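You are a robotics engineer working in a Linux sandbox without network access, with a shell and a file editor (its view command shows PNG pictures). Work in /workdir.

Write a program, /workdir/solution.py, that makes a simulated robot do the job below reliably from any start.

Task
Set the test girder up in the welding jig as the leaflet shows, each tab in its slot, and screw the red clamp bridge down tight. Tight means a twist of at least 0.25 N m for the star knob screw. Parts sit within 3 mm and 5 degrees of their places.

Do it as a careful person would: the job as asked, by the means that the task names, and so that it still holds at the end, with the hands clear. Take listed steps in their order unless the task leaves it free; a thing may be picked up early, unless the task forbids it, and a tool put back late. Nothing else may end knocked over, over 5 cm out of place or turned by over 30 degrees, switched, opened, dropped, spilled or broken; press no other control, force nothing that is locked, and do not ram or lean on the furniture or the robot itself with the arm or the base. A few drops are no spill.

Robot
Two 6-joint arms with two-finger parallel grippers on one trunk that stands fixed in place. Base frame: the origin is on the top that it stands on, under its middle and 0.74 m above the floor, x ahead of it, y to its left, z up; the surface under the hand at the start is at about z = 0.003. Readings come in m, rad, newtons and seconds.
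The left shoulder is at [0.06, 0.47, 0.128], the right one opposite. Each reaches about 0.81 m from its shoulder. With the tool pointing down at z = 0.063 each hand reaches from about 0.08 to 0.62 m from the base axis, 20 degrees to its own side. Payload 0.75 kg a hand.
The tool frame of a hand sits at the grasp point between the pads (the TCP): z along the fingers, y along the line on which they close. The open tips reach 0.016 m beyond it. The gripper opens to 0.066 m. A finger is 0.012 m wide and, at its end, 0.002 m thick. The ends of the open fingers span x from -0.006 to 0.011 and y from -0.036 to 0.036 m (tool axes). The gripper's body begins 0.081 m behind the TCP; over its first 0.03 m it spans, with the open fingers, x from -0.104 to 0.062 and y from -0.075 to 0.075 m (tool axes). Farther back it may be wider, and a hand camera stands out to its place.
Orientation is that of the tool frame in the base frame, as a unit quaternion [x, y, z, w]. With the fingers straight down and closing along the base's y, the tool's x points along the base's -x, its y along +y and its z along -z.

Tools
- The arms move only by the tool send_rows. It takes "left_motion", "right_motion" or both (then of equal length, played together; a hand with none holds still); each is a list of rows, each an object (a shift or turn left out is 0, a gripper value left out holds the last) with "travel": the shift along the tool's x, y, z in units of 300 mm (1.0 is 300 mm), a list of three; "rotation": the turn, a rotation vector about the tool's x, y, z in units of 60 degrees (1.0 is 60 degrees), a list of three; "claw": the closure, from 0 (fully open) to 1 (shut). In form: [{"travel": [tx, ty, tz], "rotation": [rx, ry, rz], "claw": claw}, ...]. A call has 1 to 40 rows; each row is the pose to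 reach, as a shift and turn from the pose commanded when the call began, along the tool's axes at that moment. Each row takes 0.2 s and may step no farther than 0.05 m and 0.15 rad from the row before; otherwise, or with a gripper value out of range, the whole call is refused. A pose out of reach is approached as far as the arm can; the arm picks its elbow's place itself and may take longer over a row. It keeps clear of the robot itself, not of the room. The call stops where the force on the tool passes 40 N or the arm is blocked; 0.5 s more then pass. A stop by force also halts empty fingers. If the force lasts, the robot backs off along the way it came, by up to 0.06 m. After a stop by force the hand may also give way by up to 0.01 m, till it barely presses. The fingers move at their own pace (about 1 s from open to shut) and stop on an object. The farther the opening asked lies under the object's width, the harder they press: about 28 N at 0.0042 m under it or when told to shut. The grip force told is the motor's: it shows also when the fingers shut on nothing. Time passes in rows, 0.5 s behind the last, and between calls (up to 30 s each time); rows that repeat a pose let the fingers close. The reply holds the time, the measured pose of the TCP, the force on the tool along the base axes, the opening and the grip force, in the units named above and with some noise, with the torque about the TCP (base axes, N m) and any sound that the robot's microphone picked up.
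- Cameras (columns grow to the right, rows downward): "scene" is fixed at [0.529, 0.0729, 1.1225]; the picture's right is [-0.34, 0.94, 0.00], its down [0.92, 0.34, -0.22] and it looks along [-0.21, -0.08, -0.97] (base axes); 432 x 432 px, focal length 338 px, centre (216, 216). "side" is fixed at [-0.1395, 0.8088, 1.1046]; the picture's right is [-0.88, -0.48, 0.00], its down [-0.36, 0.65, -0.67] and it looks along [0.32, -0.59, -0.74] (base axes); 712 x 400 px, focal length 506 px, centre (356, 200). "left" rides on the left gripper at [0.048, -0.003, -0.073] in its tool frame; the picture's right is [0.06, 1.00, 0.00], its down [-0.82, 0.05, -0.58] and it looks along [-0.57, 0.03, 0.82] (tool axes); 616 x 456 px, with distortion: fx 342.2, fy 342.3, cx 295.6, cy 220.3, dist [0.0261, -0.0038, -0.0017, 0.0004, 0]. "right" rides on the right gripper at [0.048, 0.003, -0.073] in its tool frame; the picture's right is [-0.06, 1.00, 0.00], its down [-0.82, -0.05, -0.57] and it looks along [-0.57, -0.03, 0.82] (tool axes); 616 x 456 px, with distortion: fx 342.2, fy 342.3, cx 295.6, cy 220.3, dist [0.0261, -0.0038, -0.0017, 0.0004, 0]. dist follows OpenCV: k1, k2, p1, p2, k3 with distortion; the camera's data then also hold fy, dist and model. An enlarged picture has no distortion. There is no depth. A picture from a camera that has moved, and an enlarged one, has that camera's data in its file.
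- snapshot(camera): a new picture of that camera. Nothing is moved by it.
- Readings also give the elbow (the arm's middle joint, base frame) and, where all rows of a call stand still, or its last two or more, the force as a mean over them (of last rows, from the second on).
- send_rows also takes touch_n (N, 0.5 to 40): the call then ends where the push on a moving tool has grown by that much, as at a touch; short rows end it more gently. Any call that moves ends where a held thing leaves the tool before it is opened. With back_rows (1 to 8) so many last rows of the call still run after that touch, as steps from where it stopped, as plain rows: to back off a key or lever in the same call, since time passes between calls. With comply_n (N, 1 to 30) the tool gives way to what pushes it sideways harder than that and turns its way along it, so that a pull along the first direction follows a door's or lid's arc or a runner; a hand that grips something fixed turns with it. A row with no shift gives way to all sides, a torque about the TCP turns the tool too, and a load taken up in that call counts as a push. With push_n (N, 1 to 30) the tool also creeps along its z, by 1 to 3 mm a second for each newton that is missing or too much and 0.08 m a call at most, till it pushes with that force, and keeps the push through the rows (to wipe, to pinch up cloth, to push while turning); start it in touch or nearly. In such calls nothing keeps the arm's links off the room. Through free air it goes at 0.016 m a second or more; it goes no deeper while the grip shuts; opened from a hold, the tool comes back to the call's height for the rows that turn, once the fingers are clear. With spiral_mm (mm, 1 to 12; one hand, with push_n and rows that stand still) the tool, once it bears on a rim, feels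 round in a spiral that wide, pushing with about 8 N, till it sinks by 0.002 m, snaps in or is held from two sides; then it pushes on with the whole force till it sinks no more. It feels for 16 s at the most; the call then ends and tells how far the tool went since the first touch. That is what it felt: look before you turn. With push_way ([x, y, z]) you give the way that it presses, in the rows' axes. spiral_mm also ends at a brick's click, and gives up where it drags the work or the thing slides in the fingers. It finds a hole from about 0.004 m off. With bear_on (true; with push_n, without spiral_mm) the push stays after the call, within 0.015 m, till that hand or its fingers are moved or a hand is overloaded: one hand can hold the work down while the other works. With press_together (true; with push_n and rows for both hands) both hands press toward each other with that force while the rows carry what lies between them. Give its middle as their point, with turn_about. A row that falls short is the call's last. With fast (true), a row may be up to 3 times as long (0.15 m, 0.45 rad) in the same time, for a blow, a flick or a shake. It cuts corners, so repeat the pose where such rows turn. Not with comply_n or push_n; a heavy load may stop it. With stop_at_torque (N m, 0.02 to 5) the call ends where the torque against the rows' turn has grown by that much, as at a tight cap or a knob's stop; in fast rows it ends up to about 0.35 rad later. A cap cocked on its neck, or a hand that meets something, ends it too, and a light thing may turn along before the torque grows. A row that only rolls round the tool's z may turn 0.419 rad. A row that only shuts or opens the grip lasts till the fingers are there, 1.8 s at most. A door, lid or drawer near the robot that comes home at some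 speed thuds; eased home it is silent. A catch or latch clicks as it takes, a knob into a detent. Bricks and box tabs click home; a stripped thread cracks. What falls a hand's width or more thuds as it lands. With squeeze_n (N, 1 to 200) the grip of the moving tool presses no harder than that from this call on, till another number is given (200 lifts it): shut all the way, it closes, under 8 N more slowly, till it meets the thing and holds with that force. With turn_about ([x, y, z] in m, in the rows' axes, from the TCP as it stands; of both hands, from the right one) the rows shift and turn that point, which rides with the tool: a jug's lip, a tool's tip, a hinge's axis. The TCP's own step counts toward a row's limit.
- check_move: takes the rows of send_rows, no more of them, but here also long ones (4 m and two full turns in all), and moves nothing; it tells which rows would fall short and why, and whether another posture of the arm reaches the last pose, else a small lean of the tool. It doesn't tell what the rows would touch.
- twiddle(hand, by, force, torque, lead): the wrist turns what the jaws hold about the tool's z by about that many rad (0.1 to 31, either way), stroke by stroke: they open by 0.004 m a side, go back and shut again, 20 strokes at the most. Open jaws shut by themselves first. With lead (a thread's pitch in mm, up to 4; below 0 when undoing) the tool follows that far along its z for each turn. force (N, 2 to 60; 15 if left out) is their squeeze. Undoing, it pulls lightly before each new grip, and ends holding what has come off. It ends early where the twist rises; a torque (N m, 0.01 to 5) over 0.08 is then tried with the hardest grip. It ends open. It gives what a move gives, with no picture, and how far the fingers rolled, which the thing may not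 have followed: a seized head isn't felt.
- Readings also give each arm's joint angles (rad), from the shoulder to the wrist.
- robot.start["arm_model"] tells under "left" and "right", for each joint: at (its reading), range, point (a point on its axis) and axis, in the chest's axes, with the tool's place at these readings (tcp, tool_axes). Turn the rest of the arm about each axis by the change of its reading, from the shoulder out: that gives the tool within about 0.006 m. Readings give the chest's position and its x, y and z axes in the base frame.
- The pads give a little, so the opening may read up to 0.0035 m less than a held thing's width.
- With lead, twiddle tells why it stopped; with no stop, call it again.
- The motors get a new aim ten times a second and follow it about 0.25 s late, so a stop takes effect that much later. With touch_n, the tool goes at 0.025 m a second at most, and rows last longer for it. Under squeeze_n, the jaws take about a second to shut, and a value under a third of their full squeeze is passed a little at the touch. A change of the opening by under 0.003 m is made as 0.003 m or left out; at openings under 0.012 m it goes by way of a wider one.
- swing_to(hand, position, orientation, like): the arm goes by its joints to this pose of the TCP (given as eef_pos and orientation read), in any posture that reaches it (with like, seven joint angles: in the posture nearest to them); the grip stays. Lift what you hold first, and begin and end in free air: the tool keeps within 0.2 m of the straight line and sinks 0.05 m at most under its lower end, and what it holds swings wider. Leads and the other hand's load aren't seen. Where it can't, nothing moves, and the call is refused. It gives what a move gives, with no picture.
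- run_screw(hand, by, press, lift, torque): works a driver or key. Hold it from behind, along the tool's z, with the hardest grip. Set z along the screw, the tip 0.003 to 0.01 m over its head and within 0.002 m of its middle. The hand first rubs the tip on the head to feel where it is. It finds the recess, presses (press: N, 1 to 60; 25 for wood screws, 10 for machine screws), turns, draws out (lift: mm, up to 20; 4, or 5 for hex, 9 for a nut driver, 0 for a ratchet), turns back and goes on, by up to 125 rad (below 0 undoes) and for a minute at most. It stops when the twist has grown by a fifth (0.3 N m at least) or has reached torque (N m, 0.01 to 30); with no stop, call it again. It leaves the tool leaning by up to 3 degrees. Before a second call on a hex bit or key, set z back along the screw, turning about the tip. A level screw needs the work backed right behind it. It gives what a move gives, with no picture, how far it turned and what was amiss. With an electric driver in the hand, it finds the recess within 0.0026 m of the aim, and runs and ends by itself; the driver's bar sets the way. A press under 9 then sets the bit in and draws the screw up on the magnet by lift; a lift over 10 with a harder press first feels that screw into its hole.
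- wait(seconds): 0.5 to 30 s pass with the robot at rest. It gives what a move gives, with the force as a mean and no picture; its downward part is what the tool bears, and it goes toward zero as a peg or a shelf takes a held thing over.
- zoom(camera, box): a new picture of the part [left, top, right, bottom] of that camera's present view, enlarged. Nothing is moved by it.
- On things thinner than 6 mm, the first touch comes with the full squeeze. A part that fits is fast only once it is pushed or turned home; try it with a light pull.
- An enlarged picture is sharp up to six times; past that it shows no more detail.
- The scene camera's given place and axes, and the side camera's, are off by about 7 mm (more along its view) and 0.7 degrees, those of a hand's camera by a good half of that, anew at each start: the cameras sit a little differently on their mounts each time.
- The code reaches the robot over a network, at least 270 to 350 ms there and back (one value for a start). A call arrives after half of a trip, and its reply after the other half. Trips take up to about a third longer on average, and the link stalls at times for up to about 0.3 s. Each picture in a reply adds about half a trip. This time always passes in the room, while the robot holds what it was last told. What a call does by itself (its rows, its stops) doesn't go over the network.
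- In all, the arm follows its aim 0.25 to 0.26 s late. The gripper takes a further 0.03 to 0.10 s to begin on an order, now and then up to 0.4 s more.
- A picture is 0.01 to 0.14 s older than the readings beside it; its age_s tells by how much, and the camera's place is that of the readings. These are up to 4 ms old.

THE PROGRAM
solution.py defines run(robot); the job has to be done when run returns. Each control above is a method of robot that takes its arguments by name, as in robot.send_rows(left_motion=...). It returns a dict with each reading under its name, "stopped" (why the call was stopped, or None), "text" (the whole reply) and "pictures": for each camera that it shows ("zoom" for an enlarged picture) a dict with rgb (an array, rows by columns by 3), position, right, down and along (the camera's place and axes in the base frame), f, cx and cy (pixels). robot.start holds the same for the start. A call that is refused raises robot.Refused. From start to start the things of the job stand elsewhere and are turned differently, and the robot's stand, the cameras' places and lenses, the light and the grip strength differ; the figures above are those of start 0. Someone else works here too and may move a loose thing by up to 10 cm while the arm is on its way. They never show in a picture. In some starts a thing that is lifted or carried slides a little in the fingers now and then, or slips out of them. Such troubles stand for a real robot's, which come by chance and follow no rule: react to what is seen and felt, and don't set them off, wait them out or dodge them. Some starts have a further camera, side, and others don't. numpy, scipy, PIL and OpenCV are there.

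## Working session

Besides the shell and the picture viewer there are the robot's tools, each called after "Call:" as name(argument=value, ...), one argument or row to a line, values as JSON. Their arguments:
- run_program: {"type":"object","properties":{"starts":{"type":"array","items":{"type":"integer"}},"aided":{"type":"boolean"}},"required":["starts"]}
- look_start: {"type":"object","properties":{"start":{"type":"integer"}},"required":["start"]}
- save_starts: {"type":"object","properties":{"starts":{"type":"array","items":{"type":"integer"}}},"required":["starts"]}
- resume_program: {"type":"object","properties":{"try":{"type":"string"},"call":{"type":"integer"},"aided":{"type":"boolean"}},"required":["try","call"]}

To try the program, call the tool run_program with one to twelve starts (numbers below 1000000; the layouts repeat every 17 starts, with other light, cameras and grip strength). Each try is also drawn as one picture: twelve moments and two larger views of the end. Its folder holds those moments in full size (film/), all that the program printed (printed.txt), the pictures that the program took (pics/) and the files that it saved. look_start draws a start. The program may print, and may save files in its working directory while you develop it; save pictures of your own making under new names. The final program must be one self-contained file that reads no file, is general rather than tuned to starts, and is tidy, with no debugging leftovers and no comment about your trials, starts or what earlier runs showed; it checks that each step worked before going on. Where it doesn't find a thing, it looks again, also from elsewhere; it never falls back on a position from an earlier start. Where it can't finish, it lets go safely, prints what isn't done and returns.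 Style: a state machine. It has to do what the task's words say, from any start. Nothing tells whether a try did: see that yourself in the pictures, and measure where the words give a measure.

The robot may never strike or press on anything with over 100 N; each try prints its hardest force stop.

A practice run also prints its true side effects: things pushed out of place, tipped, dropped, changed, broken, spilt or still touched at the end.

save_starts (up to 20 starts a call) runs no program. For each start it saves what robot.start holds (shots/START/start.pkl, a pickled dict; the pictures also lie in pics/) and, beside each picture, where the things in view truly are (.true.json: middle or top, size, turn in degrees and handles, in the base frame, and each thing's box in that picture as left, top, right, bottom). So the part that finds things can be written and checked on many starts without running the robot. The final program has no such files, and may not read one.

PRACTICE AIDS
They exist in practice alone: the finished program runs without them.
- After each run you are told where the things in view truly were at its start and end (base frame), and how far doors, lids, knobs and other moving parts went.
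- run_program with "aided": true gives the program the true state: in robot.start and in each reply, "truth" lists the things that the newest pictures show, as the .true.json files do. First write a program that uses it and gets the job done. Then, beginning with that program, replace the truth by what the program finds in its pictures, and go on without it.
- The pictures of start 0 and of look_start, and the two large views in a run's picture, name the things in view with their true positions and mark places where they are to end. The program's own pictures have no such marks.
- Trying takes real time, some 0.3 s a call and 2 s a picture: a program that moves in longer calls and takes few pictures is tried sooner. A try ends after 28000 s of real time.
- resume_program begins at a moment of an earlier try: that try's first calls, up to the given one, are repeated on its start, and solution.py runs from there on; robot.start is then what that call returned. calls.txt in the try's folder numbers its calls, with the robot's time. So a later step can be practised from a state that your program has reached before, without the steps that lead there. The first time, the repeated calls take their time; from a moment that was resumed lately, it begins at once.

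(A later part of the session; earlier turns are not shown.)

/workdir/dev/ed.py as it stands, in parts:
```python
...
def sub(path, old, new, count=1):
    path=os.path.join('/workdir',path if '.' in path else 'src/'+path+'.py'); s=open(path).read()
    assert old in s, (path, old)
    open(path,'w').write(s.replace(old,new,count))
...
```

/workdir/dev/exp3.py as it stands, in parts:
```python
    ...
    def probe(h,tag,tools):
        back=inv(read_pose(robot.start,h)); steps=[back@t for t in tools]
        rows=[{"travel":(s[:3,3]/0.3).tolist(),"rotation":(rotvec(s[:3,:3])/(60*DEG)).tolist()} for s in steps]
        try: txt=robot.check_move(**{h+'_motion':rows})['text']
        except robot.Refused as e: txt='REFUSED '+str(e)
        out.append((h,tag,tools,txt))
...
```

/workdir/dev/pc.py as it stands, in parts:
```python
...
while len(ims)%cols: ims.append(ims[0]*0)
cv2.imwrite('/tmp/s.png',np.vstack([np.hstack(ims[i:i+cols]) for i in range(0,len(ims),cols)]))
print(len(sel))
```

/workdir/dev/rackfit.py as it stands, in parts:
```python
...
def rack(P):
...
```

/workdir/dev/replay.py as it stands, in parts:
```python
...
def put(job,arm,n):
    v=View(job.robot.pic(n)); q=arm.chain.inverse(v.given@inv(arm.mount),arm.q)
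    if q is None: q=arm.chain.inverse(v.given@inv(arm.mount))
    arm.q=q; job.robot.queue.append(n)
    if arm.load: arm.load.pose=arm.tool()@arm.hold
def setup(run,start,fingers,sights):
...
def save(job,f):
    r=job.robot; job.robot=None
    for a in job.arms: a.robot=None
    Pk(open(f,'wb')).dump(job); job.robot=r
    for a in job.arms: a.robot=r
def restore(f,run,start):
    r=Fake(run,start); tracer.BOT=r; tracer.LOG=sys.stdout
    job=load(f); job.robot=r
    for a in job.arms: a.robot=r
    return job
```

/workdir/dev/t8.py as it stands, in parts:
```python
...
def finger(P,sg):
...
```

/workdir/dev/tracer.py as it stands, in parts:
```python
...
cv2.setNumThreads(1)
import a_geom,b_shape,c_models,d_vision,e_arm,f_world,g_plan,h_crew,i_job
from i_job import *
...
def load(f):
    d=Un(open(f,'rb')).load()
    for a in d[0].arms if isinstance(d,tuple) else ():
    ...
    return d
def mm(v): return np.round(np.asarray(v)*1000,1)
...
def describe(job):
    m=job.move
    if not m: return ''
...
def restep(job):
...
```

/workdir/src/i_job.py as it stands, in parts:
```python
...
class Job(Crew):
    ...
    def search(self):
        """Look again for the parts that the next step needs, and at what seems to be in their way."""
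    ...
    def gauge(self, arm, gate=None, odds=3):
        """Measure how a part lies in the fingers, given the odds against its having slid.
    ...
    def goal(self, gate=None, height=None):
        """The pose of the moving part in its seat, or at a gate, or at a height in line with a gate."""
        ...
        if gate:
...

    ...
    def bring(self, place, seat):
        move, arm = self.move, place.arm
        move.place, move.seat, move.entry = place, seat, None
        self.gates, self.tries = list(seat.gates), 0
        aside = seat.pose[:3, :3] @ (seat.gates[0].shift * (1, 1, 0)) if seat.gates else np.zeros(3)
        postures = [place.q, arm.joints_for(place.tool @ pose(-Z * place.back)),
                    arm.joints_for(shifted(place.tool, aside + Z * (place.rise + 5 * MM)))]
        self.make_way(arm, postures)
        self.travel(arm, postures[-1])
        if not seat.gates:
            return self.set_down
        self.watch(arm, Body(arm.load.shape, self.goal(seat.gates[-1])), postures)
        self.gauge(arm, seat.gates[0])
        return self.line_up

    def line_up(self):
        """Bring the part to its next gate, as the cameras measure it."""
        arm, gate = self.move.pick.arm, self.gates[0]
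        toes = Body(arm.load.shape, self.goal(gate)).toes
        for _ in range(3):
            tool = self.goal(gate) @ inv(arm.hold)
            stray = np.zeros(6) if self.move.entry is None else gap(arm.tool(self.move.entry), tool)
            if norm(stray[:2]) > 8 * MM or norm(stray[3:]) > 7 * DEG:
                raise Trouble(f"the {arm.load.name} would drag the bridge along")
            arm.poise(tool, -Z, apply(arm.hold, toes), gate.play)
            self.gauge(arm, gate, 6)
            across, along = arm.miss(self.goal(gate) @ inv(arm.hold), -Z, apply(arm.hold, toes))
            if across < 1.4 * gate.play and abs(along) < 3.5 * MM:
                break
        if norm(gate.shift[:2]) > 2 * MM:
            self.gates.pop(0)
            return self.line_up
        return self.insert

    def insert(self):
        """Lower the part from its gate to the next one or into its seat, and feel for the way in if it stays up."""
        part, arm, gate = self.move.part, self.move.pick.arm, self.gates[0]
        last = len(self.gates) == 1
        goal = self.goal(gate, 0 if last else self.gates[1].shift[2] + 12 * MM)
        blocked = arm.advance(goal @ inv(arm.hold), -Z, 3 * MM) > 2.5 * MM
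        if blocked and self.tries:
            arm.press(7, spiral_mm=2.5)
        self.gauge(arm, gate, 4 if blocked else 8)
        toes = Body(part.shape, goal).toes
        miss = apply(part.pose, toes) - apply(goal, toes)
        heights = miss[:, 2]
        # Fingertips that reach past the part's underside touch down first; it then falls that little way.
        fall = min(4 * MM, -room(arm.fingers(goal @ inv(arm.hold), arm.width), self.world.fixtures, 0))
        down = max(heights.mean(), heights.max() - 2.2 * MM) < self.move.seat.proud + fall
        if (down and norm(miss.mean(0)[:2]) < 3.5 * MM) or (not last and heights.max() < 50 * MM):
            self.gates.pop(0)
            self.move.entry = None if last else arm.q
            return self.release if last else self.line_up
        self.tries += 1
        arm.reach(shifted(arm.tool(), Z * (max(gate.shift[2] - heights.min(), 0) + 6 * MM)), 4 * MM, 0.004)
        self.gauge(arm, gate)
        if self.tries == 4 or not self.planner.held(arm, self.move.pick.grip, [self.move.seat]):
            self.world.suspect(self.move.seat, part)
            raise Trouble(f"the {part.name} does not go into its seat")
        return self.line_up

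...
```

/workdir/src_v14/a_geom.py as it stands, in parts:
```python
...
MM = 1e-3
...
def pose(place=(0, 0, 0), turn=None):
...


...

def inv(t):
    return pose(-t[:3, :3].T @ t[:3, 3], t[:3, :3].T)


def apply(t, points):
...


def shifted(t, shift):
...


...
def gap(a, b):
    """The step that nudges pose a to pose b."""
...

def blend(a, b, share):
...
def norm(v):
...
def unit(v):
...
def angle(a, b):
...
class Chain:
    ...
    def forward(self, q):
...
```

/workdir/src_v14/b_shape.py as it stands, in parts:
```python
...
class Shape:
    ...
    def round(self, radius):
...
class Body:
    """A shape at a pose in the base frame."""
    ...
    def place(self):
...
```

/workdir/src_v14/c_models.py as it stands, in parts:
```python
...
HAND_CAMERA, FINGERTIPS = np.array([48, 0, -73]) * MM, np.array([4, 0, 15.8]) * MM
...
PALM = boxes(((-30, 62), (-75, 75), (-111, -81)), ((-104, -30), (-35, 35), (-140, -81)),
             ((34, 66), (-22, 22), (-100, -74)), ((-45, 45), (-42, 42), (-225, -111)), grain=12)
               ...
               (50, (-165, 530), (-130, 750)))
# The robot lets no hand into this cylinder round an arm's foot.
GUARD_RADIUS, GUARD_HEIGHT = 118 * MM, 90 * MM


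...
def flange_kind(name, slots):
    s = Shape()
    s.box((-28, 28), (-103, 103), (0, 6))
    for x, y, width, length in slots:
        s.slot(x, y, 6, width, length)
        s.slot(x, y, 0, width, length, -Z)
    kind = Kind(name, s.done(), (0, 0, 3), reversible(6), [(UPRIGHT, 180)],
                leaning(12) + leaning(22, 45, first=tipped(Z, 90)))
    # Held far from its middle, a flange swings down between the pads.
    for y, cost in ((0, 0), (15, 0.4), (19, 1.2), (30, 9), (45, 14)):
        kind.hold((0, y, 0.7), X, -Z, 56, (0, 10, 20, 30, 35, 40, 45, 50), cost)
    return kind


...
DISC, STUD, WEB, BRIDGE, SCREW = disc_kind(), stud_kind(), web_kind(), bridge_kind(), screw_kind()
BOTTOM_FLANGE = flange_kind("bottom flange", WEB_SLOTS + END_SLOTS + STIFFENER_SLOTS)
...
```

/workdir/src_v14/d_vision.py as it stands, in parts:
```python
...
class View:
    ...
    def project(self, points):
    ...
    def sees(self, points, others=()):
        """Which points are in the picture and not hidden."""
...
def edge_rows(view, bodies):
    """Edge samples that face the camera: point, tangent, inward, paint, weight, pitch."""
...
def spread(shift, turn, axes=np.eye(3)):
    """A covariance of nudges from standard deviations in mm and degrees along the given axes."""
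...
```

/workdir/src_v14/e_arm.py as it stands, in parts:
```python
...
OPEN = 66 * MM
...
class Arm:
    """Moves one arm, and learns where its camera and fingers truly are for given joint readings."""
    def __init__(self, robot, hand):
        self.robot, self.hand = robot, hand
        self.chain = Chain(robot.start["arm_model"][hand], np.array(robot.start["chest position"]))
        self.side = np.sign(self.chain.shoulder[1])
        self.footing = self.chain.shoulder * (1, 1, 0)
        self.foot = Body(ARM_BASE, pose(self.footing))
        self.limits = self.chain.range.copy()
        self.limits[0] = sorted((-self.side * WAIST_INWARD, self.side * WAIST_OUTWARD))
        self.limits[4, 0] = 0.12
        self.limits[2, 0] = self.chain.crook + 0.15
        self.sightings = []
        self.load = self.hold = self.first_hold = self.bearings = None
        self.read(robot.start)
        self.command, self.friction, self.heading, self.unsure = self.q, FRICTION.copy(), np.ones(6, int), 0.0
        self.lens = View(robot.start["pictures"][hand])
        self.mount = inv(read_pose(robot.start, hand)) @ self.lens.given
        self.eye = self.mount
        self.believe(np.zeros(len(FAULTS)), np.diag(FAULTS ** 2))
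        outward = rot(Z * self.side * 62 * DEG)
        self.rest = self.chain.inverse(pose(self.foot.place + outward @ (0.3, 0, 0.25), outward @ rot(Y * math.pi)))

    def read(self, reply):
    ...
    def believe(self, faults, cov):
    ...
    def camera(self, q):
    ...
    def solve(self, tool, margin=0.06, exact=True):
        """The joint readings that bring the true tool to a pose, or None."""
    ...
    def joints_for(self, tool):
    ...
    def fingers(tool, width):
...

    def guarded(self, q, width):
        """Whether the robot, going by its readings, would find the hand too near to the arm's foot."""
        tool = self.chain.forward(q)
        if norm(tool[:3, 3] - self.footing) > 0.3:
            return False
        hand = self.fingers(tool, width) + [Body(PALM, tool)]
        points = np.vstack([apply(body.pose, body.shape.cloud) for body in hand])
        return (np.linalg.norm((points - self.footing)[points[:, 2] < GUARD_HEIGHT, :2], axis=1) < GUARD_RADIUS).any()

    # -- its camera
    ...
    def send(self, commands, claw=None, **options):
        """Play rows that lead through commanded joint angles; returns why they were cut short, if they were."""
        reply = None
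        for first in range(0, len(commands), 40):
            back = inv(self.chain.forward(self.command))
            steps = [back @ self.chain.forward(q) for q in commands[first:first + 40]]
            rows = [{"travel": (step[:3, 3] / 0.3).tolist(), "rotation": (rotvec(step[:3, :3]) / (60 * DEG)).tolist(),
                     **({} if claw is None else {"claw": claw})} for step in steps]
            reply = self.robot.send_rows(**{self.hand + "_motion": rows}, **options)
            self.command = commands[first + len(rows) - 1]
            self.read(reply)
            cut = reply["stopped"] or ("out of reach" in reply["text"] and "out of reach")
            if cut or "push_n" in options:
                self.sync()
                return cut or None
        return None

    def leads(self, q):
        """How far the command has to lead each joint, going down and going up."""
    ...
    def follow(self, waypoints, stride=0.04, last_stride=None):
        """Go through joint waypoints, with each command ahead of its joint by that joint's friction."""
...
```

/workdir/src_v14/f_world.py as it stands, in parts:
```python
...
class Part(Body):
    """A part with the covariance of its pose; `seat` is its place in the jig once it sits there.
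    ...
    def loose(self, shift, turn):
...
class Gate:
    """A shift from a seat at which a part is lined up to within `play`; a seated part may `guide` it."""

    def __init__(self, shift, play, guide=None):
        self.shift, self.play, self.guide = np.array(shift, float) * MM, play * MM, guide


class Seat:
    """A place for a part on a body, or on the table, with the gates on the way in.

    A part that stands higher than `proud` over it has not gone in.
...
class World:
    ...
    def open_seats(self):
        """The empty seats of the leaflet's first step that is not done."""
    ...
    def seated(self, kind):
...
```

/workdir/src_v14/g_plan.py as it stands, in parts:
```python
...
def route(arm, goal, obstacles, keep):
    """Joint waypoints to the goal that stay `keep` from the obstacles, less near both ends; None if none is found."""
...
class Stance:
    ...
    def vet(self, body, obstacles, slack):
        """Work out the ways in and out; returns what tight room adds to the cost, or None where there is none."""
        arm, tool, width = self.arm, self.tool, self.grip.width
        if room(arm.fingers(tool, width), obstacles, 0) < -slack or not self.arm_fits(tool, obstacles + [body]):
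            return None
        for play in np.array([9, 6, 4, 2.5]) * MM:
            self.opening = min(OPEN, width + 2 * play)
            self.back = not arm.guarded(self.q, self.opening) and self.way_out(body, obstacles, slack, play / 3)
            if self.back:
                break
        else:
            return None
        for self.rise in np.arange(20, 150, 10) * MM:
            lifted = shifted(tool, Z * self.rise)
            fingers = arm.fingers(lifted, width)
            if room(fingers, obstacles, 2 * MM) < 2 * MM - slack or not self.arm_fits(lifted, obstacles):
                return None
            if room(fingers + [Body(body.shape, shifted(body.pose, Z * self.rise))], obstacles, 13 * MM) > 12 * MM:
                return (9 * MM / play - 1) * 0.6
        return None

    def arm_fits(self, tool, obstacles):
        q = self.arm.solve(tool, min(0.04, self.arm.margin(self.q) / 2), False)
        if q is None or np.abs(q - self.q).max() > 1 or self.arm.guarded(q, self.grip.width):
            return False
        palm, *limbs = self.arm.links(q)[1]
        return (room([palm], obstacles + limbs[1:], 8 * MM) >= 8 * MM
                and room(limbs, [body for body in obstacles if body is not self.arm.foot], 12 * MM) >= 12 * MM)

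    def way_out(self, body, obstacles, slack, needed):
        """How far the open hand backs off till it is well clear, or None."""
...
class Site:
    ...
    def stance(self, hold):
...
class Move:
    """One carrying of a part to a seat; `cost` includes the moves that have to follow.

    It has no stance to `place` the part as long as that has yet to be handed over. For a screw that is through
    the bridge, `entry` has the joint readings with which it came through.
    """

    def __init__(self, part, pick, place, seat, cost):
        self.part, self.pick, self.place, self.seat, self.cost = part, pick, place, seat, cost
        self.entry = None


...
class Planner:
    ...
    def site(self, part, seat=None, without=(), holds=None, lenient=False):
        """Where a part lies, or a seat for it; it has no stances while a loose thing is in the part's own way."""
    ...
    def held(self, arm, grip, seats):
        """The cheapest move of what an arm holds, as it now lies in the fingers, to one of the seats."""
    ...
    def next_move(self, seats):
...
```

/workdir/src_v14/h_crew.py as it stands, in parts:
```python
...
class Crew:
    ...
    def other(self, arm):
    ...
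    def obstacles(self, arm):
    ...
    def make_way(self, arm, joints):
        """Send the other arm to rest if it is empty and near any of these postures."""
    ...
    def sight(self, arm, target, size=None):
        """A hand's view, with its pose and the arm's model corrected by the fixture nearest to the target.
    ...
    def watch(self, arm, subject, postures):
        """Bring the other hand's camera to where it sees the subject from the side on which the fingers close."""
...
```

```bash
cd /workdir; cat > /tmp/g4.py <<'EOF'
import sys,pickle,re
sys.path[:0]=['/workdir/src','/workdir/dev']
from e_arm import *
from scipy.optimize import least_squares
np.set_printoptions(precision=1,suppress=True,linewidth=200)
class R: start=pickle.load(open('/workdir/shots/305/start.pkl','rb'))
arm=Arm(R,'left')
D=[]
for run in ('042','043'):
  for case,rs,tools,text in pickle.load(open(f'/workdir/runs/{run}_start305/probe.pkl','rb')):
    m=re.search(r'\(row (\d+): ([^;]*);',text)
    if m and 'body' in m[2] and int(m[1])>2:
        k=int(m[1])-1; t=blend(tools[k],tools[k-1],0.5); w=OPEN*(1-case[4]) if run=='043' else OPEN
        P=np.vstack([apply(b.pose,b.shape.cloud) for b in Arm.fingers(t,w)]); Q=apply(t,PALM.cloud)
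        D.append((case,(P-arm.footing)*1000,(Q-arm.footing)*1000))
print(len(D))
def box(P,a,b,H): return np.linalg.norm(np.maximum(np.abs(P)-(a,b,H),0),axis=1).min()
def cyl(P,R,H): return np.hypot(np.maximum(np.hypot(P[:,0],P[:,1])-R,0),np.maximum(P[:,2]-H,0)).min()
models={'box':(lambda p,P,Q:box(P,*p[:3])-p[3],[90,90,60,20]),
 'sq':(lambda p,P,Q:box(P,p[0],p[0],p[1])-p[2],[90,60,20]),
 'sq+palm':(lambda p,P,Q:box(np.vstack([P,Q]),p[0],p[0],p[1])-p[2],[90,50,20]),
 'box+plate':(lambda p,P,Q:min(box(P,*p[:3]),box(P,p[4],p[4],p[5]))-p[3],[80,60,70,25,100,15]),
 'cyl+plate':(lambda p,P,Q:min(cyl(P,*p[:2]),box(P,p[3],p[3],p[4]))-p[2],[80,70,25,100,15]),
 'sq+sq':(lambda p,P,Q:min(box(P,p[0],p[0],p[1]),box(P,p[3],p[3],p[4]))-p[2],[80,70,25,100,15]),
 'cyl+cyl':(lambda p,P,Q:min(cyl(P,*p[:2]),cyl(P,*p[3:]))-p[2],[80,70,25,100,15]),
 }
for k,(f,x0) in models.items():
    r=least_squares(lambda p:[f(p,P,Q) for c,P,Q in D],x0,diff_step=0.02,bounds=(0,200))
    print(k,r.x,'rms %.1f'%np.sqrt(np.mean(r.fun**2)),'range',r.fun.min().round(1),r.fun.max().round(1))
    if k in('box','sq+sq'): print(r.fun.round(0))
EOF
python /tmp/g4.py
```

```text
103
box [81.9 38.3 62.9 27.8] rms 2.5 range -5.7 5.8
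[ 0. -0. -3.  3.  0. -1. -0.  3.  3. -3.  2. -2.  2.  0.  0. -4.  2. -1.  0.  1.  3.  3. -3. -0.  0.  0. -1.  3.  2.  2. -5.  0. -3.  4.  3.  0. -1. -0. -3. -1.  1.  1.  4. -1.  1. -1.  1.  4.  0.
  0.  2.  0.  2. -2. -0. -1.  0.  0. -2. -3. -6. -5.  0. -4. -4. -1.  2.  0.  3.  3. -2.  6.  4. -1. -3.  0.  1.  0.  0.  2.  2.  2. -3. -1. -1.  1. -3. -5. -5. -3. -4.  1.  2.  2.  4. -1. -4.  1.
 -1.  1. -5.  1.  2.]
sq [116.4  82.7   0. ] rms 0.0 range -0.0 -0.0
sq+palm [116.2  71.1   0. ] rms 0.0 range -0.0 -0.0
box+plate [ 98.9  43.6  70.    9.4 112.8   8.8] rms 2.4 range -5.8 5.7
cyl+plate [127.4  66.1   0.  130.5  16. ] rms 0.0 range -0.0 -0.0
sq+sq [ 74.4  73.7  26.5 110.7   0. ] rms 4.9 range -18.5 11.1
[ -1.  -4.  -0.  -1.  -2.  -1.  -3.   3.   2.   0.  -3.  -8.  -0.   3.  -6.  -9.   4.  -7.   2.   6.   5.  -3.  -0.   5.  -1.  -1.  -4.   8.   7.   5.  -6.  -6. -18.  11.   3.  -2.  -5. -14.   1.
   3.   1.  -1.  -7.   1.   2.   1.   1.  -1.   1.   1.   2.   1.   2.  -2.   1.   1.   2.   2.  -8.  -3.  -3.  -1.   4. -13.  -6.  -1.   7.   9.  11.   3.  -4.  10.   6.  -1.  -1.   2.   2.   1.
   1.   2.   2.   1.  -1.   1.   1.   2.  -3.  -1.  -1.   1.  -6.   1.   7.   9.   8.  -7.  -0.   0.   3.   0.  -2.  -1.   2.]
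cyl+cyl [102.3  56.6  13.7  99.8  30.9] rms 3.4 range -9.1 7.8
```

```bash
cd /workdir; cat dev/ed.py; cat > /tmp/e1.py <<'EOF'
import sys; sys.path.insert(0,'/workdir/dev')
from ed import *
sub('a_geom','''def inv(t):
    return pose(-t[:3, :3].T @ t[:3, 3], t[:3, :3].T)
''','''def inv(t):
    return np.linalg.inv(t)
''')
sub('c_models','''# The robot lets no hand into this cylinder round an arm's foot.
GUARD_RADIUS, GUARD_HEIGHT = 118 * MM, 90 * MM
''','''# The robot keeps the fingers at a distance from a box in each arm's foot; these are its half sizes.
GUARD_BOX, GUARD_DISTANCE = np.array([82, 38, 63]) * MM, 28 * MM
''')
sub('c_models','(0, 10, 20, 30, 35, 40, 45, 50), cost)','(0, 10, 20, 30, 35, 40, 45, 50, 55, 60), cost)')
sub('e_arm','''    def guarded(self, q, width):
        """Whether the robot, going by its readings, would find the hand too near to the arm's foot."""
        tool = self.chain.forward(q)
        if norm(tool[:3, 3] - self.footing) > 0.3:
            return False
        hand = self.fingers(tool, width) + [Body(PALM, tool)]
        points = np.vstack([apply(body.pose, body.shape.cloud) for body in hand])
        return (np.linalg.norm((points - self.footing)[points[:, 2] < GUARD_HEIGHT, :2], axis=1) < GUARD_RADIUS).any()
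''','''    def leeway(self, tool, width):
        """How much nearer to the arm's foot the robot would let the fingers; it goes by the command for the pose."""
        near = norm(tool[:3, 3] - self.footing) < 0.3
        q, before = (self.solve(tool @ pose(-Z * back), -1) if near else None for back in (0, 10 * MM))
        if q is None or before is None:
            return math.inf
        told = self.chain.forward(q + self.leads(q)[(q > before).astype(int), range(6)])
        points = np.vstack([apply(finger.pose, finger.shape.cloud) for finger in self.fingers(told, width)])
        return np.linalg.norm(np.maximum(np.abs(points - self.footing) - GUARD_BOX, 0), axis=1).min() - GUARD_DISTANCE
''')
sub('e_arm','''        self.sightings = []
''','''        self.sightings, self.wanted_leeway = [], 5 * MM
''')
sub('e_arm','''            self.read(reply)
            cut = reply["stopped"]''','''            self.read(reply)
            self.wanted_leeway += 3 * MM * ("robot's body" in reply["text"])
            cut = reply["stopped"]''')
sub('g_plan','''        for play in np.array([9, 6, 4, 2.5]) * MM:
            self.opening = min(OPEN, width + 2 * play)
            self.back = not arm.guarded(self.q, self.opening) and self.way_out(body, obstacles, slack, play / 3)
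            if self.back:
                break
        else:
            return None
''','''        leeway = arm.leeway(tool, width)
        for play in np.array([9, 6, 4, 2.5]) * MM:
            self.opening = min(OPEN, width + 2 * play)
            lack = max(0.0, arm.wanted_leeway - leeway + (self.opening - width) / 2)
            self.back = (play < 3 * MM or not lack) and self.way_out(body, obstacles, slack, play / 3)
            if self.back:
                break
        else:
            return None
''')
sub('g_plan','return (9 * MM / play - 1) * 0.6','return (9 * MM / play - 1) * 0.6 + (lack / (2.5 * MM)) ** 2')
sub('g_plan',' or self.arm.guarded(q, self.grip.width):',' or self.arm.leeway(tool, self.grip.width) < 0:')
EOF
python /tmp/e1.py; cat > /tmp/r4.py <<'EOF'
import sys; sys.path.insert(0,'/workdir/dev')
from replay import *
job=setup('040_start305',305,[(15,17,19),(34,36,38)],[(21,23,25,27,29,31),(40,42,45,47,49,51)])
L=job.arms[0]; w=job.world; L.width=OPEN
w.pole.pose = pose(np.mean([arm.foot.place - arm.footing for arm in job.arms], axis=0))
f=[p for p in w.parts if p.kind is BOTTOM_FLANGE][0]
print(w.jig.place, w.rack.place)
for n in (349,352,363,366,376,379):
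    put(job,L,n); v=job.sight(L,f.spot); w.follow([v],f,f.near(f.loose(3,3)))
w.parts=[p for p in w.parts if p.kind not in (DISC,STUD)]
for st in w.steps[:2]:
    for seat in st:
        p=Part(seat.kind,seat.pose,spread(1,1)); p.seat=seat; w.parts.append(p)
save(job,'/tmp/j305.pkl')
EOF
time python /tmp/r4.py | tail -24 | cut -c1-200
```

```text
import os
def sub(path, old, new, count=1):
    path=os.path.join('/workdir',path if '.' in path else 'src/'+path+'.py'); s=open(path).read()
    assert old in s, (path, old)
    open(path,'w').write(s.replace(old,new,count))
def cut(path, start, end, new):
    path=os.path.join('/workdir',path if '.' in path else 'src/'+path+'.py'); s=open(path).read(); i=s.index(start); j=s.index(end,i) if end else len(s)
    open(path,'w').write(s[:i]+new+s[j:])
  25    24    anchor left jig OK s0.93 a261 st0.9 [ 2.1  0.1 -0.3] [ 0.4 -0.1  0. ]°
  27    24    anchor left jig OK s0.91 a291 st1.8 [-0.5  0.2  0.3] [-0.4 -0.1 -0.2]°
  29    24    anchor left jig OK s0.93 a280 st1.2 [ 0.2  0.9 -0. ] [-0.1  0.1  0.2]°
  31    24    anchor left jig OK s0.86 a273 st1.0 [ 0.5 -0.1  0.2] [ 0.1 -0.1  0. ]°
  38    25    fingers right True 0.92 0.91 0.90 0.93 0.92 0.90 0.91 0.90 0.92 0.91 0.90 0.92 0.90 0.92 0.91 0.90 0.92 0.91 [-5.5 -0.9  2.2] [ 0.2 -0.4  0.3]°
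  40    25    anchor right jig OK s0.91 a288 st0.4 [-3.4 -0.8 -0.6] [ 0.1 -0.7 -0.1]°
  42    25    anchor right jig OK s0.89 a313 st0.4 [1.7 0.9 0.4] [-0.2  0.2  0.1]°
  45    25    anchor right jig OK s0.88 a341 st4.8 [0.2 2.8 1.2] [ 1.6 -0.8  0.1]°
  47    25    anchor right jig OK s0.86 a306 st2.6 [ 0.4 -1.  -1.8] [-0.5 -0.  -0.2]°
  49    25    anchor right jig OK s0.93 a313 st4.0 [1.4 0.3 0.2] [-0.1  0.2 -0.6]°
  51    25    anchor right jig OK s0.93 a295 st2.5 [ 0.3 -1.3 -0.2] [-0.1 -0.2  0.2]°
[0.27 0.15 0.03] [0.21 0.49 0.  ]
 349    25    anchor left rack OK s0.77 a296 st1.1 [-0.5  0.5 -0.6] [-0.  -0.  -0.1]°
 349    26    track l bottom flange True g0 m212 s0.84 a180 st0.4 [-0.4  0.  -0.8] [-0.5 -0.4  0.1]° at [212.1 486.8  22.2] 
 352    26    anchor left rack OK s0.77 a109 st0.9 [0.2 0.  0.7] [ 0.1 -0.1 -0.1]°
 352    26    track l bottom flange True g0 m170 s0.78 a155 st0.5 [0.4 0.  0.7] [ 0.1  1.2 -0.1]° at [212.6 486.8  22.9] 
 363    26    anchor left rack OK s0.77 a263 st0.9 [-0.2  0.3 -0.5] [-0.1  0.1  0. ]°
 363    26    track l bottom flange True g0 m228 s0.87 a189 st0.5 [-0.2 -0.1 -0.8] [-0.1 -1.2 -0.1]° at [212.3 486.8  22.1] 
 366    26    anchor left rack OK s0.77 a112 st0.9 [ 0.2 -0.4  0.4] [ 0.1 -0.1 -0. ]°
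 366    26    track l bottom flange True g0 m176 s0.79 a158 st0.5 [0.2 0.1 0.5] [0.1 1.2 0. ]° at [212.6 486.8  22.6] 
 376    26    anchor left rack OK s0.77 a261 st1.1 [-0.   0.5 -0.6] [-0.  0. -0.]°
 376    26    track l bottom flange True g0 m229 s0.87 a190 st0.5 [-0.2 -0.1 -0.5] [-0.1 -1.3 -0. ]° at [212.4 486.8  22.2] 
 379    26    anchor left rack OK s0.77 a110 st1.1 [ 0.1 -0.4  0.6] [ 0. -0. -0.]°
 379    26    track l bottom flange True g0 m178 s0.80 a159 st0.8 [ 0.1  0.1 -0.5] [1.1 2.2 0.1]° at [212.5 486.8  21.6] 
real	0m26.766s
user	0m25.790s
sys	0m0.888s
```

```bash
cd /workdir; cat > /tmp/r5.py <<'EOF'
import sys; sys.path.insert(0,'/workdir/dev')
from replay import *
job=restore('/tmp/j305.pkl','040_start305',305); L,R=job.arms; w=job.world; P=job.planner
f=[p for p in w.parts if p.kind is BOTTOM_FLANGE][0]; seat=w.open_seats()[0]
print('foot',mm(L.foot.place),'flange',mm(f.place), 'faults',np.degrees(L.faults[:10]).round(2),mm(L.faults[10:13]))
for dx in (0,-6,6):
    keep=L.faults.copy(); F=keep.copy(); F[10]-=dx*MM; L.believe(F,L.cov)
    t=time.time()
    start,end=P.site(f),P.site(f,seat)
    rows=[]
    for hold in start.options:
        s=start.stance(hold)
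        if s and hold[0] is L:
            e=end.stance(hold) if hold in end.options else None
            rows.append((s.cost+(e.cost if e else 50),'lean %d zy %.2f off %d leeway %.1f open %d cost %.1f / %s'%(np.degrees(angle(s.tool[:3,2],-Z)),s.tool[1,2],(apply(s.tool,FINGERTIPS)-f.place)[1]*1000,L.leeway(s.tool,s.opening)*1000,s.opening*1000,s.cost,e and round(e.cost,1))))
    print('dx',dx,time.time()-t)
    for r in sorted(rows)[:14]: print('  ',r[1])
    for wl in (5,8,11,14):
        L.wanted_leeway=wl*MM; t=time.time(); job.move=P.next_move([seat]); print(wl,describe(job),job.move and (round(L.leeway(job.move.pick.tool,job.move.pick.opening)*1000,1),mm(apply(job.move.pick.tool,FINGERTIPS)-f.place)),'%.1fs'%(time.time()-t))
    L.wanted_leeway=5*MM; L.believe(keep,L.cov)
EOF
time python /tmp/r5.py | cut -c1-200
```

```text
foot [ 52.5 474.2   0. ] flange [212.4 486.9  18.6] faults [ 0.8  -0.16  0.38 -2.14  1.52 -0.07 -0.   -0.08  0.04 -0.13] [-7.7  4.3 -0.4]
dx 0 3.403975248336792
   lean 1 zy 0.01 off 0 leeway 4.8 open 61 cost 1.8 / 0.2
   lean 1 zy 0.01 off 0 leeway 4.8 open 61 cost 1.8 / 0.2
   lean 10 zy 0.18 off 0 leeway 5.1 open 61 cost 1.8 / 0.2
   lean 10 zy 0.18 off 0 leeway 5.1 open 61 cost 1.8 / 0.2
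   lean 10 zy 0.18 off 0 leeway 5.5 open 61 cost 1.8 / 0.2
   lean 10 zy 0.18 off 0 leeway 5.5 open 61 cost 1.8 / 0.2
   lean 20 zy 0.35 off 0 leeway 4.9 open 61 cost 1.9 / 0.2
   lean 20 zy 0.35 off 0 leeway 4.9 open 61 cost 1.9 / 0.2
   lean 1 zy 0.01 off -15 leeway 5.0 open 61 cost 2.0 / 0.3
   lean 1 zy 0.01 off -15 leeway 5.1 open 61 cost 1.9 / 0.4
   lean 10 zy 0.18 off 14 leeway 5.1 open 61 cost 2.0 / 0.4
   lean 10 zy 0.18 off -15 leeway 5.2 open 61 cost 1.9 / 0.4
   lean 10 zy 0.18 off 14 leeway 5.4 open 61 cost 2.0 / 0.4
   lean 10 zy 0.18 off -15 leeway 5.6 open 61 cost 2.0 / 0.4
5 left bottom flange [212. 487.  22.] -> jig [0. 0. 0.] lean 1/0 cost 1.9 (np.float64(4.8), array([ 0. , -0. ,  0.7])) 1.2s
8 left bottom flange [212. 487.  22.] -> jig [0. 0. 0.] lean 10/10 cost 3.0 (np.float64(5.5), array([ 0. , -0. ,  1.6])) 1.6s
11 left bottom flange [212. 487.  22.] -> jig [0. 0. 0.] lean 10/10 cost 7.0 (np.float64(5.5), array([ 0. , -0. ,  1.6])) 4.3s
14 left bottom flange [212. 487.  22.] -> jig [0. 0. 0.] lean 10/10 cost 13.8 (np.float64(5.5), array([ 0. , -0. ,  1.6])) 8.7s
dx -6 2.5944771766662598
   lean 10 zy 0.18 off 0 leeway -0.1 open 61 cost 6.3 / 0.2
   lean 10 zy 0.18 off 0 leeway -0.1 open 61 cost 6.3 / 0.2
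   lean 10 zy 0.18 off -15 leeway -0.1 open 61 cost 6.4 / 0.4
   lean 10 zy 0.18 off 0 leeway -0.5 open 61 cost 6.8 / 0.2
   lean 10 zy 0.18 off 0 leeway -0.5 open 61 cost 6.8 / 0.2
   lean 10 zy 0.18 off 14 leeway -0.3 open 61 cost 6.7 / 0.4
   lean 10 zy 0.18 off -15 leeway -0.4 open 61 cost 6.9 / 0.4
   lean 10 zy 0.18 off -19 leeway -0.1 open 61 cost 6.8 / 0.8
   lean 1 zy 0.01 off -15 leeway -0.6 open 61 cost 7.1 / 0.4
   lean 1 zy 0.01 off 0 leeway -0.9 open 61 cost 7.5 / 0.2
   lean 1 zy 0.01 off 0 leeway -0.9 open 61 cost 7.5 / 0.2
   lean 10 zy 0.18 off 14 leeway -0.6 open 61 cost 7.2 / 0.4
   lean 20 zy 0.35 off 0 leeway -0.8 open 61 cost 7.5 / 0.2
   lean 20 zy 0.35 off 0 leeway -0.8 open 61 cost 7.5 / 0.2
5 left bottom flange [212. 487.  22.] -> jig [0. 0. 0.] lean 10/10 cost 6.5 (np.float64(-0.1), array([ 0. , -0. ,  1.6])) 3.0s
8 left bottom flange [212. 487.  22.] -> jig [0. 0. 0.] lean 10/10 cost 13.0 (np.float64(-0.1), array([ 0. , -0. ,  1.6])) 6.8s
11 left bottom flange [212. 487.  22.] -> jig [0. 0. 0.] lean 19/20 cost 18.2 (np.float64(9.0), array([-0.2, 45. ,  2.9])) 8.7s
14 left bottom flange [212. 487.  22.] -> jig [0. 0. 0.] lean 34/35 cost 21.0 (np.float64(11.9), array([-0.2, 45. ,  4.1])) 9.4s
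dx 6 3.495548963546753
   lean 1 zy 0.01 off 0 leeway 8.2 open 66 cost 0.2 / 0.2
   lean 1 zy 0.01 off 0 leeway 8.2 open 66 cost 0.2 / 0.2
   lean 9 zy -0.16 off 0 leeway 7.1 open 66 cost 0.2 / 0.2
   lean 9 zy -0.16 off 0 leeway 7.1 open 66 cost 0.2 / 0.2
   lean 9 zy -0.16 off 0 leeway 7.4 open 66 cost 0.2 / 0.2
   lean 9 zy -0.16 off 0 leeway 7.4 open 66 cost 0.2 / 0.2
   lean 20 zy 0.35 off 0 leeway 7.1 open 66 cost 0.3 / 0.3
   lean 20 zy 0.35 off 0 leeway 7.1 open 66 cost 0.3 / 0.3
   lean 20 zy 0.35 off 0 leeway 8.1 open 66 cost 0.4 / 0.2
   lean 20 zy 0.35 off 0 leeway 8.1 open 66 cost 0.4 / 0.2
   lean 1 zy 0.01 off 14 leeway 7.9 open 66 cost 0.4 / 0.4
   lean 1 zy 0.01 off -15 leeway 8.4 open 66 cost 0.4 / 0.3
   lean 9 zy -0.16 off -15 leeway 7.1 open 66 cost 0.4 / 0.4
   lean 9 zy -0.16 off 14 leeway 7.0 open 66 cost 0.4 / 0.4
5 left bottom flange [212. 487.  22.] -> jig [0. 0. 0.] lean 1/0 cost 0.3 (np.float64(8.2), array([ 0. , -0. ,  0.7])) 0.1s
8 left bottom flange [212. 487.  22.] -> jig [0. 0. 0.] lean 10/10 cost 0.4 (np.float64(8.4), array([ 0. , -0. ,  1.6])) 0.2s
11 left bottom flange [212. 487.  22.] -> jig [0. 0. 0.] lean 1/0 cost 1.9 (np.float64(10.6), array([ 0. , -0. ,  0.7])) 1.2s
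14 left bottom flange [212. 487.  22.] -> jig [0. 0. 0.] lean 10/10 cost 3.3 (np.float64(11.2), array([ 0. , -0. ,  1.6])) 1.6s
real	0m56.798s
user	0m56.697s
sys	0m0.070s
```

```bash
cd /workdir; cat > /tmp/r6.py <<'EOF'
import sys; sys.path.insert(0,'/workdir/dev')
from replay import *
job=restore('/tmp/j305.pkl','040_start305',305); L,R=job.arms; w=job.world; P=job.planner
f=[p for p in w.parts if p.kind is BOTTOM_FLANGE][0]
start=P.site(f)
for n in (352,366,379,462,503):
    put(job,L,n); t=L.tool()
    S=[s for o in start.options.values() for s in o if s.arm is L]
    def d(s):
        g=gap(s.tool,t); return norm(np.cross(g[:3],t[:3,2]))+0.1*norm(g[3:])
    s=min(S,key=d); print(n,'d %.1f'%(d(s)*1000),'lean',round(np.degrees(angle(s.tool[:3,2],-Z))),mm(apply(s.tool,FINGERTIPS)-f.place),[round(L.leeway(s.tool,x*MM)*1000,1) for x in (66,61)])
EOF
python /tmp/r6.py | cut -c1-200; (timeout 500 python dev/plan_test.py 17 18 19 20 21 22 23 24 > /tmp/p1.txt & timeout 500 python dev/plan_test.py 25 26 27 28 29 30 31 32 > /tmp/p2.txt; wait); cat /tmp/p1.txt /tmp/p2.txt | awk '{o=$1" "$2" "$3; for(i=4;i<=NF;i++) if($i~/NOPLAN|flan|>|\(/) o=o" "$i; print o}'
```

```text
352 d 4.9 lean 39 [ 0.  19.   4.1] [np.float64(2.2), np.float64(4.4)]
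366 d 6.8 lean 39 [ 0.  15.   4.1] [np.float64(0.4), np.float64(2.6)]
379 d 5.0 lean 34 [-0.  19.   3.8] [np.float64(1.1), np.float64(3.3)]
462 d 5.5 lean 39 [ 0.  19.   4.1] [np.float64(0.8), np.float64(3.0)]
503 d 5.2 lean 44 [ 0.  14.9  4.4] [np.float64(1.3), np.float64(3.5)]
17 L0 4 flan:L0.4[10,10|5,5] flan:L0.4[10,10|5,5]
18 L1 9 disc>block:R6.8[5,10|9,9] scre>block:R0.9[21,10|9,9] flan:L0.5[20,20|5,5] flan:L0.3[0,0|5,5] brid>block:R7.5[0,0|9,9]
19 L2 5 flan:L0.3[0,0|5,5] flan:L0.3[0,0|5,5]
20 L3 7 flan:L0.3[0,0|5,5] flan:L0.4[0,0|5,5]
21 L4 64 disc:R9.0[34,-1|9,-1](11s) flan:L1.6[29,29|5,5] stif:R0.5[0,0|9,9](25s) stif:R0.6[0,0|9,9](12s) flan:L1.4[35,35|5,5]
22 L5 4 flan:L0.3[0,0|5,5] flan:L0.3[0,0|5,5]
23 L6 4 flan:L0.4[0,0|5,5] flan:L0.3[0,0|5,5]
24 L7 4 flan:L0.3[0,0|5,5] flan:L0.3[0,0|5,5]
25 L8 10 flan:L1.9[0,0|2,5] flan:L0.3[0,0|5,5] brid>table:R7.5[20,20|9,9]
26 L9 7 flan:L0.4[9,10|5,5] flan:L0.4[9,10|5,5] brid>block:R13.5[85,90|9,9]
27 L10 9 flan:L3.9[35,35|2,5] flan:L0.3[0,0|5,5] brid>block:R7.6[0,0|9,9]
28 L11 4 flan:L0.3[0,0|5,5] flan:L0.3[0,0|5,5]
29 L12 11 flan:L1.0[20,20|5,5] flan:L0.3[0,0|5,5] brid>table:R7.6[30,29|9,9] scre:R9.0[12,-1|5,-1](4s)
30 L13 4 flan:L0.3[0,0|5,5] flan:L0.3[0,0|5,5]
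31 L14 4 flan:L0.4[0,0|5,5] flan:L0.4[0,0|5,5]
32 L15 18 flan:L14.1[40,40|2,5](4s) flan:L0.3[0,0|5,5] scre:R8.9[19,-1|5,-1](4s)
```

```bash
cd /workdir; cat > /tmp/e2.py <<'EOF'
import sys; sys.path.insert(0,'/workdir/dev')
from ed import *
sub('f_world','''    """A shift from a seat at which a part is lined up to within `play`; a seated part may `guide` it."""

    def __init__(self, shift, play, guide=None):
        self.shift, self.play, self.guide = np.array(shift, float) * MM, play * MM, guide
''','''    """A shift from a seat at which a part is lined up to within `play`; a seated part may `guide` it.

    From a gate that lies `aside` the part goes on to the next one, from any other straight down.
    """

    def __init__(self, shift, play, guide=None):
        self.shift, self.play, self.guide = np.array(shift, float) * MM, play * MM, guide
        self.aside = norm(shift[:2]) > 2
''')
sub('i_job','''        postures = [place.q, arm.joints_for(place.tool @ pose(-Z * place.back)),
                    arm.joints_for(shifted(place.tool, aside + Z * (place.rise + 5 * MM)))]
        self.make_way(arm, postures)
        self.travel(arm, postures[-1])
        if not seat.gates:
            return self.set_down
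        self.watch(arm, Body(arm.load.shape, self.goal(seat.gates[-1])), postures)
        self.gauge(arm, seat.gates[0])
        return self.line_up
''','''        move.postures = [place.q, arm.joints_for(place.tool @ pose(-Z * place.back)),
                         arm.joints_for(shifted(place.tool, aside + Z * (place.rise + 5 * MM)))]
        self.make_way(arm, move.postures)
        self.travel(arm, move.postures[-1])
        if not seat.gates:
            return self.set_down
        self.oversee()
        self.gauge(arm, seat.gates[0])
        return self.line_up

    def oversee(self):
        """Have the other hand look at the gate from which the part goes down next."""
        arm, gate = self.move.pick.arm, next(gate for gate in self.gates if not gate.aside)
        self.watch(arm, Body(arm.load.shape, self.goal(gate)), self.move.postures)
''')
sub('i_job','if norm(gate.shift[:2]) > 2 * MM:','if gate.aside:')
sub('i_job','''            self.move.entry = None if last else arm.q
            return self.release if last else self.line_up
''','''            self.move.entry = None if last else arm.q
            if last:
                return self.release
            self.oversee()
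            return self.line_up
''')
sub('g_plan','''    It has no stance to `place` the part as long as that has yet to be handed over. For a screw that is through
    the bridge, `entry` has the joint readings with which it came through.
''','''    It has no stance to `place` the part as long as that has yet to be handed over. `postures` are those that the
    arm takes at the seat. For a screw that is through the bridge, `entry` is the one in which it came through.
''')
sub('g_plan','self.entry = None\n','self.postures = self.entry = None\n')
EOF
python /tmp/e2.py; ls runs/035_start41/ck | grep -E "carry|line_up" | tail -22 | tr '\n' ' '; cat > /tmp/w1.py <<'EOF'
import sys,glob; sys.path.insert(0,'/workdir/dev')
import tracer
from tracer import *
class B: n=0
tracer.BOT=B
for f in sorted(glob.glob('/workdir/runs/03[45]*/ck/*_carry.pkl')):
    job,name,n=load(f); m=job.move
    if m.part.kind is not SCREW or not m.place or m.seat.on is not job.world.jig: continue
    tracer.restep(job); job.planner.__class__=Planner
    arm=m.pick.arm; obs=job.other(arm)
    for a in job.arms: a.wanted_leeway=0.005
    found=job.planner.held(arm,m.pick.grip,[m.seat])
    if not found: continue
    def travel(a,q):
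        keep=25*MM
        if np.abs(a.q-q).max()>0.02 and not route(a,q,job.obstacles(a),keep) and not route(a,q,job.obstacles(a),keep/2): print('   NO ROUTE',a.hand)
        a.q=q
        if a.load: a.load.pose=a.tool()@a.hold
    job.travel=travel; job.gauge=lambda *a:None
    for a in job.arms: a.width=a.width if a.load else OPEN
    t=time.time(); job.bring(*found)
    def show(g):
        toe=apply(job.goal(g),np.array([0,0,-0.095])); ray=toe-obs.camera(obs.q)[:3,3]; c=m.place.tool[:3,1]; d=unit(np.cross(c,Z))
        return 'az %4d el %2d d %3d swing %.2f'%(np.degrees(math.atan2(ray[1],ray[0])),np.degrees(angle(ray,-Z)*-1+math.pi/2),norm(ray)*1000,norm(np.cross(d,unit(ray))))
    a=show(job.gates[0])
    arm.q=arm.joints_for(job.goal(job.gates[0],18*MM)@inv(arm.hold)); m.part.pose=arm.tool()@arm.hold
    job.gates.pop(0); job.oversee()
    print(f[14:27],n,arm.hand,'x%+d'%(m.seat.local[0,3]*1000),'lean %d'%np.degrees(angle(m.place.tool[:3,2],-Z)),'|',a,'|',show(job.gates[0]),'%.0fs'%(time.time()-t),flush=True)
EOF
time python /tmp/w1.py
```

```text
0593_carry.pkl 0598_line_up.pkl 0601_line_up.pkl 0628_carry.pkl 0634_line_up.pkl 0637_line_up.pkl 0663_carry.pkl 0667_line_up.pkl 0697_carry.pkl 0703_line_up.pkl 0733_carry.pkl 0739_line_up.pkl 0758_line_up.pkl 0783_carry.pkl 0788_line_up.pkl 0808_line_up.pkl 0824_line_up.pkl 0859_carry.pkl 0864_line_up.pkl 0878_line_up.pkl 0897_line_up.pkl 0921_line_up.pkl 034_start120/ 773 right x+50 lean 60 | az  -40 el 36 d 291 swing 0.85 | az  -80 el 35 d 291 swing 0.60 1s
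034_start120/ 839 right x-50 lean 60 | az -136 el 15 d 310 swing 0.89 | az -100 el 36 d 290 swing 0.68 1s
034_start133/ 710 right x+50 lean 60 | az -120 el 35 d 290 swing 0.91 | az -120 el 35 d 290 swing 0.91 1s
034_start133/ 764 right x-50 lean 59 | az -140 el 35 d 290 swing 0.86 | az  -79 el 35 d 290 swing 0.60 1s
034_start134/ 862 left x+50 lean 19 | az   80 el 34 d 361 swing 0.77 | az   80 el 34 d 360 swing 0.77 1s
034_start134/ 933 left x-50 lean 10 | az  120 el 33 d 361 swing 0.81 | az  100 el 34 d 360 swing 0.66 1s
034_start136/ 814 right x+50 lean 59 | az -120 el 35 d 289 swing 0.93 | az -120 el 35 d 289 swing 0.93 1s
034_start136/ 862 right x-50 lean 59 | az -136 el 15 d 311 swing 0.89 | az  -99 el 35 d 290 swing 0.68 1s
035_start35/c 848 right x+50 lean 60 | az  -59 el 36 d 290 swing 0.72 | az -120 el 36 d 290 swing 0.71 1s
035_start35/c 911 right x-50 lean 59 | az -136 el 15 d 309 swing 0.74 | az  -59 el 47 d 301 swing 0.81 0s
035_start39/c 732 right x+50 lean 59 | az -119 el 35 d 289 swing 0.92 | az  -99 el 35 d 289 swing 0.78 1s
035_start39/c 790 right x-50 lean 60 | az -136 el 14 d 310 swing 0.88 | az  -99 el 35 d 289 swing 0.67 1s
035_start41/c 733 right x+50 lean 59 | az -120 el 35 d 290 swing 0.91 | az -120 el 35 d 290 swing 0.91 1s
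035_start41/c 783 right x-50 lean 70 | az -140 el 35 d 290 swing 1.00 | az -100 el 36 d 290 swing 0.81 1s
035_start41/c 859 right x-50 lean 59 | az -140 el 35 d 290 swing 0.85 | az  -79 el 47 d 300 swing 0.74 1s
035_start42/c 698 right x+50 lean 60 | az  -39 el 35 d 289 swing 0.86 | az -119 el 35 d 289 swing 0.71 1s
035_start42/c 763 left x-50 lean 10 | az  139 el 35 d 291 swing 0.85 | az   79 el 33 d 360 swing 0.58 1s
real	0m13.294s
user	0m13.186s
sys	0m0.051s
```

```bash
cd /workdir; cat > /tmp/w2.py <<'EOF'
import sys,glob,copy; sys.path.insert(0,'/workdir/dev')
import tracer
from tracer import *
class B: n=0
tracer.BOT=B
ims=[]
for f in sorted(glob.glob('/workdir/runs/03[45]*/ck/*_carry.pkl')):
    job,name,n=load(f); m=job.move
    if m.part.kind is not SCREW or not m.place or m.seat.on is not job.world.jig: continue
    tracer.restep(job); job.planner.__class__=Planner
    arm=m.pick.arm; obs=job.other(arm); w=job.world
    for a in job.arms: a.wanted_leeway=0.005
    found=job.planner.held(arm,m.pick.grip,[m.seat])
    if not found: continue
    def travel(a,q):
        a.q=q
        if a.load: a.load.pose=a.tool()@a.hold
    job.travel=travel; job.gauge=lambda *a:None
    for a in job.arms: a.width=a.width if a.load else OPEN
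    job.bring(*found)
    travel(arm,arm.joints_for(job.goal(job.gates[0])@inv(arm.hold)))
    v=obs.lens; v.pose=obs.camera(obs.q); v.blind=obs.fingers(obs.tool(),OPEN)+arm.bodies()
    im=np.zeros((v.height,v.width,3),np.uint8)
    for bodies,col in (([w.jig]+[p for p in w.parts if p.seat and p.kind not in(BRIDGE,SCREW)],(200,200,200)),(w.seated(BRIDGE),(0,0,255)),([m.part],(0,255,255))):
        rows=edge_rows(v,bodies); rows=rows[v.sees(rows[:,:3],w.bodies())]
        for p in v.project(rows[:,:3]): cv2.circle(im,tuple(int(x) for x in p),1,col,-1)
    corners=np.vstack([apply(at,m.part.shape.hull) for at in (m.part.pose,m.seat.pose)]); size=max(0.17,0.04+norm(np.ptp(corners,axis=0))); target=(corners.min(0)+corners.max(0))/2
    frame=np.array([v.width,v.height]); share=max(0.2,size*v.focal[1]/norm(target-v.eye)/frame[1])
    if share<=0.85:
        c=np.clip(v.project(target)-frame*share/2,0,frame*(1-share)); cv2.rectangle(im,tuple(int(x) for x in c),tuple(int(x) for x in c+frame*share),(0,255,0),1)
    cv2.putText(im,f[18:27]+' %d'%n,(3,20),0,0.7,(255,255,0),2)
    ims.append(cv2.resize(im,(380,281),interpolation=cv2.INTER_AREA))
ims=ims[:15]
cv2.imwrite('/tmp/s.png',np.vstack([np.hstack(ims[i:i+5]) for i in range(0,15,5)]))
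EOF
python /tmp/w2.py
```

```text
(no output)
```

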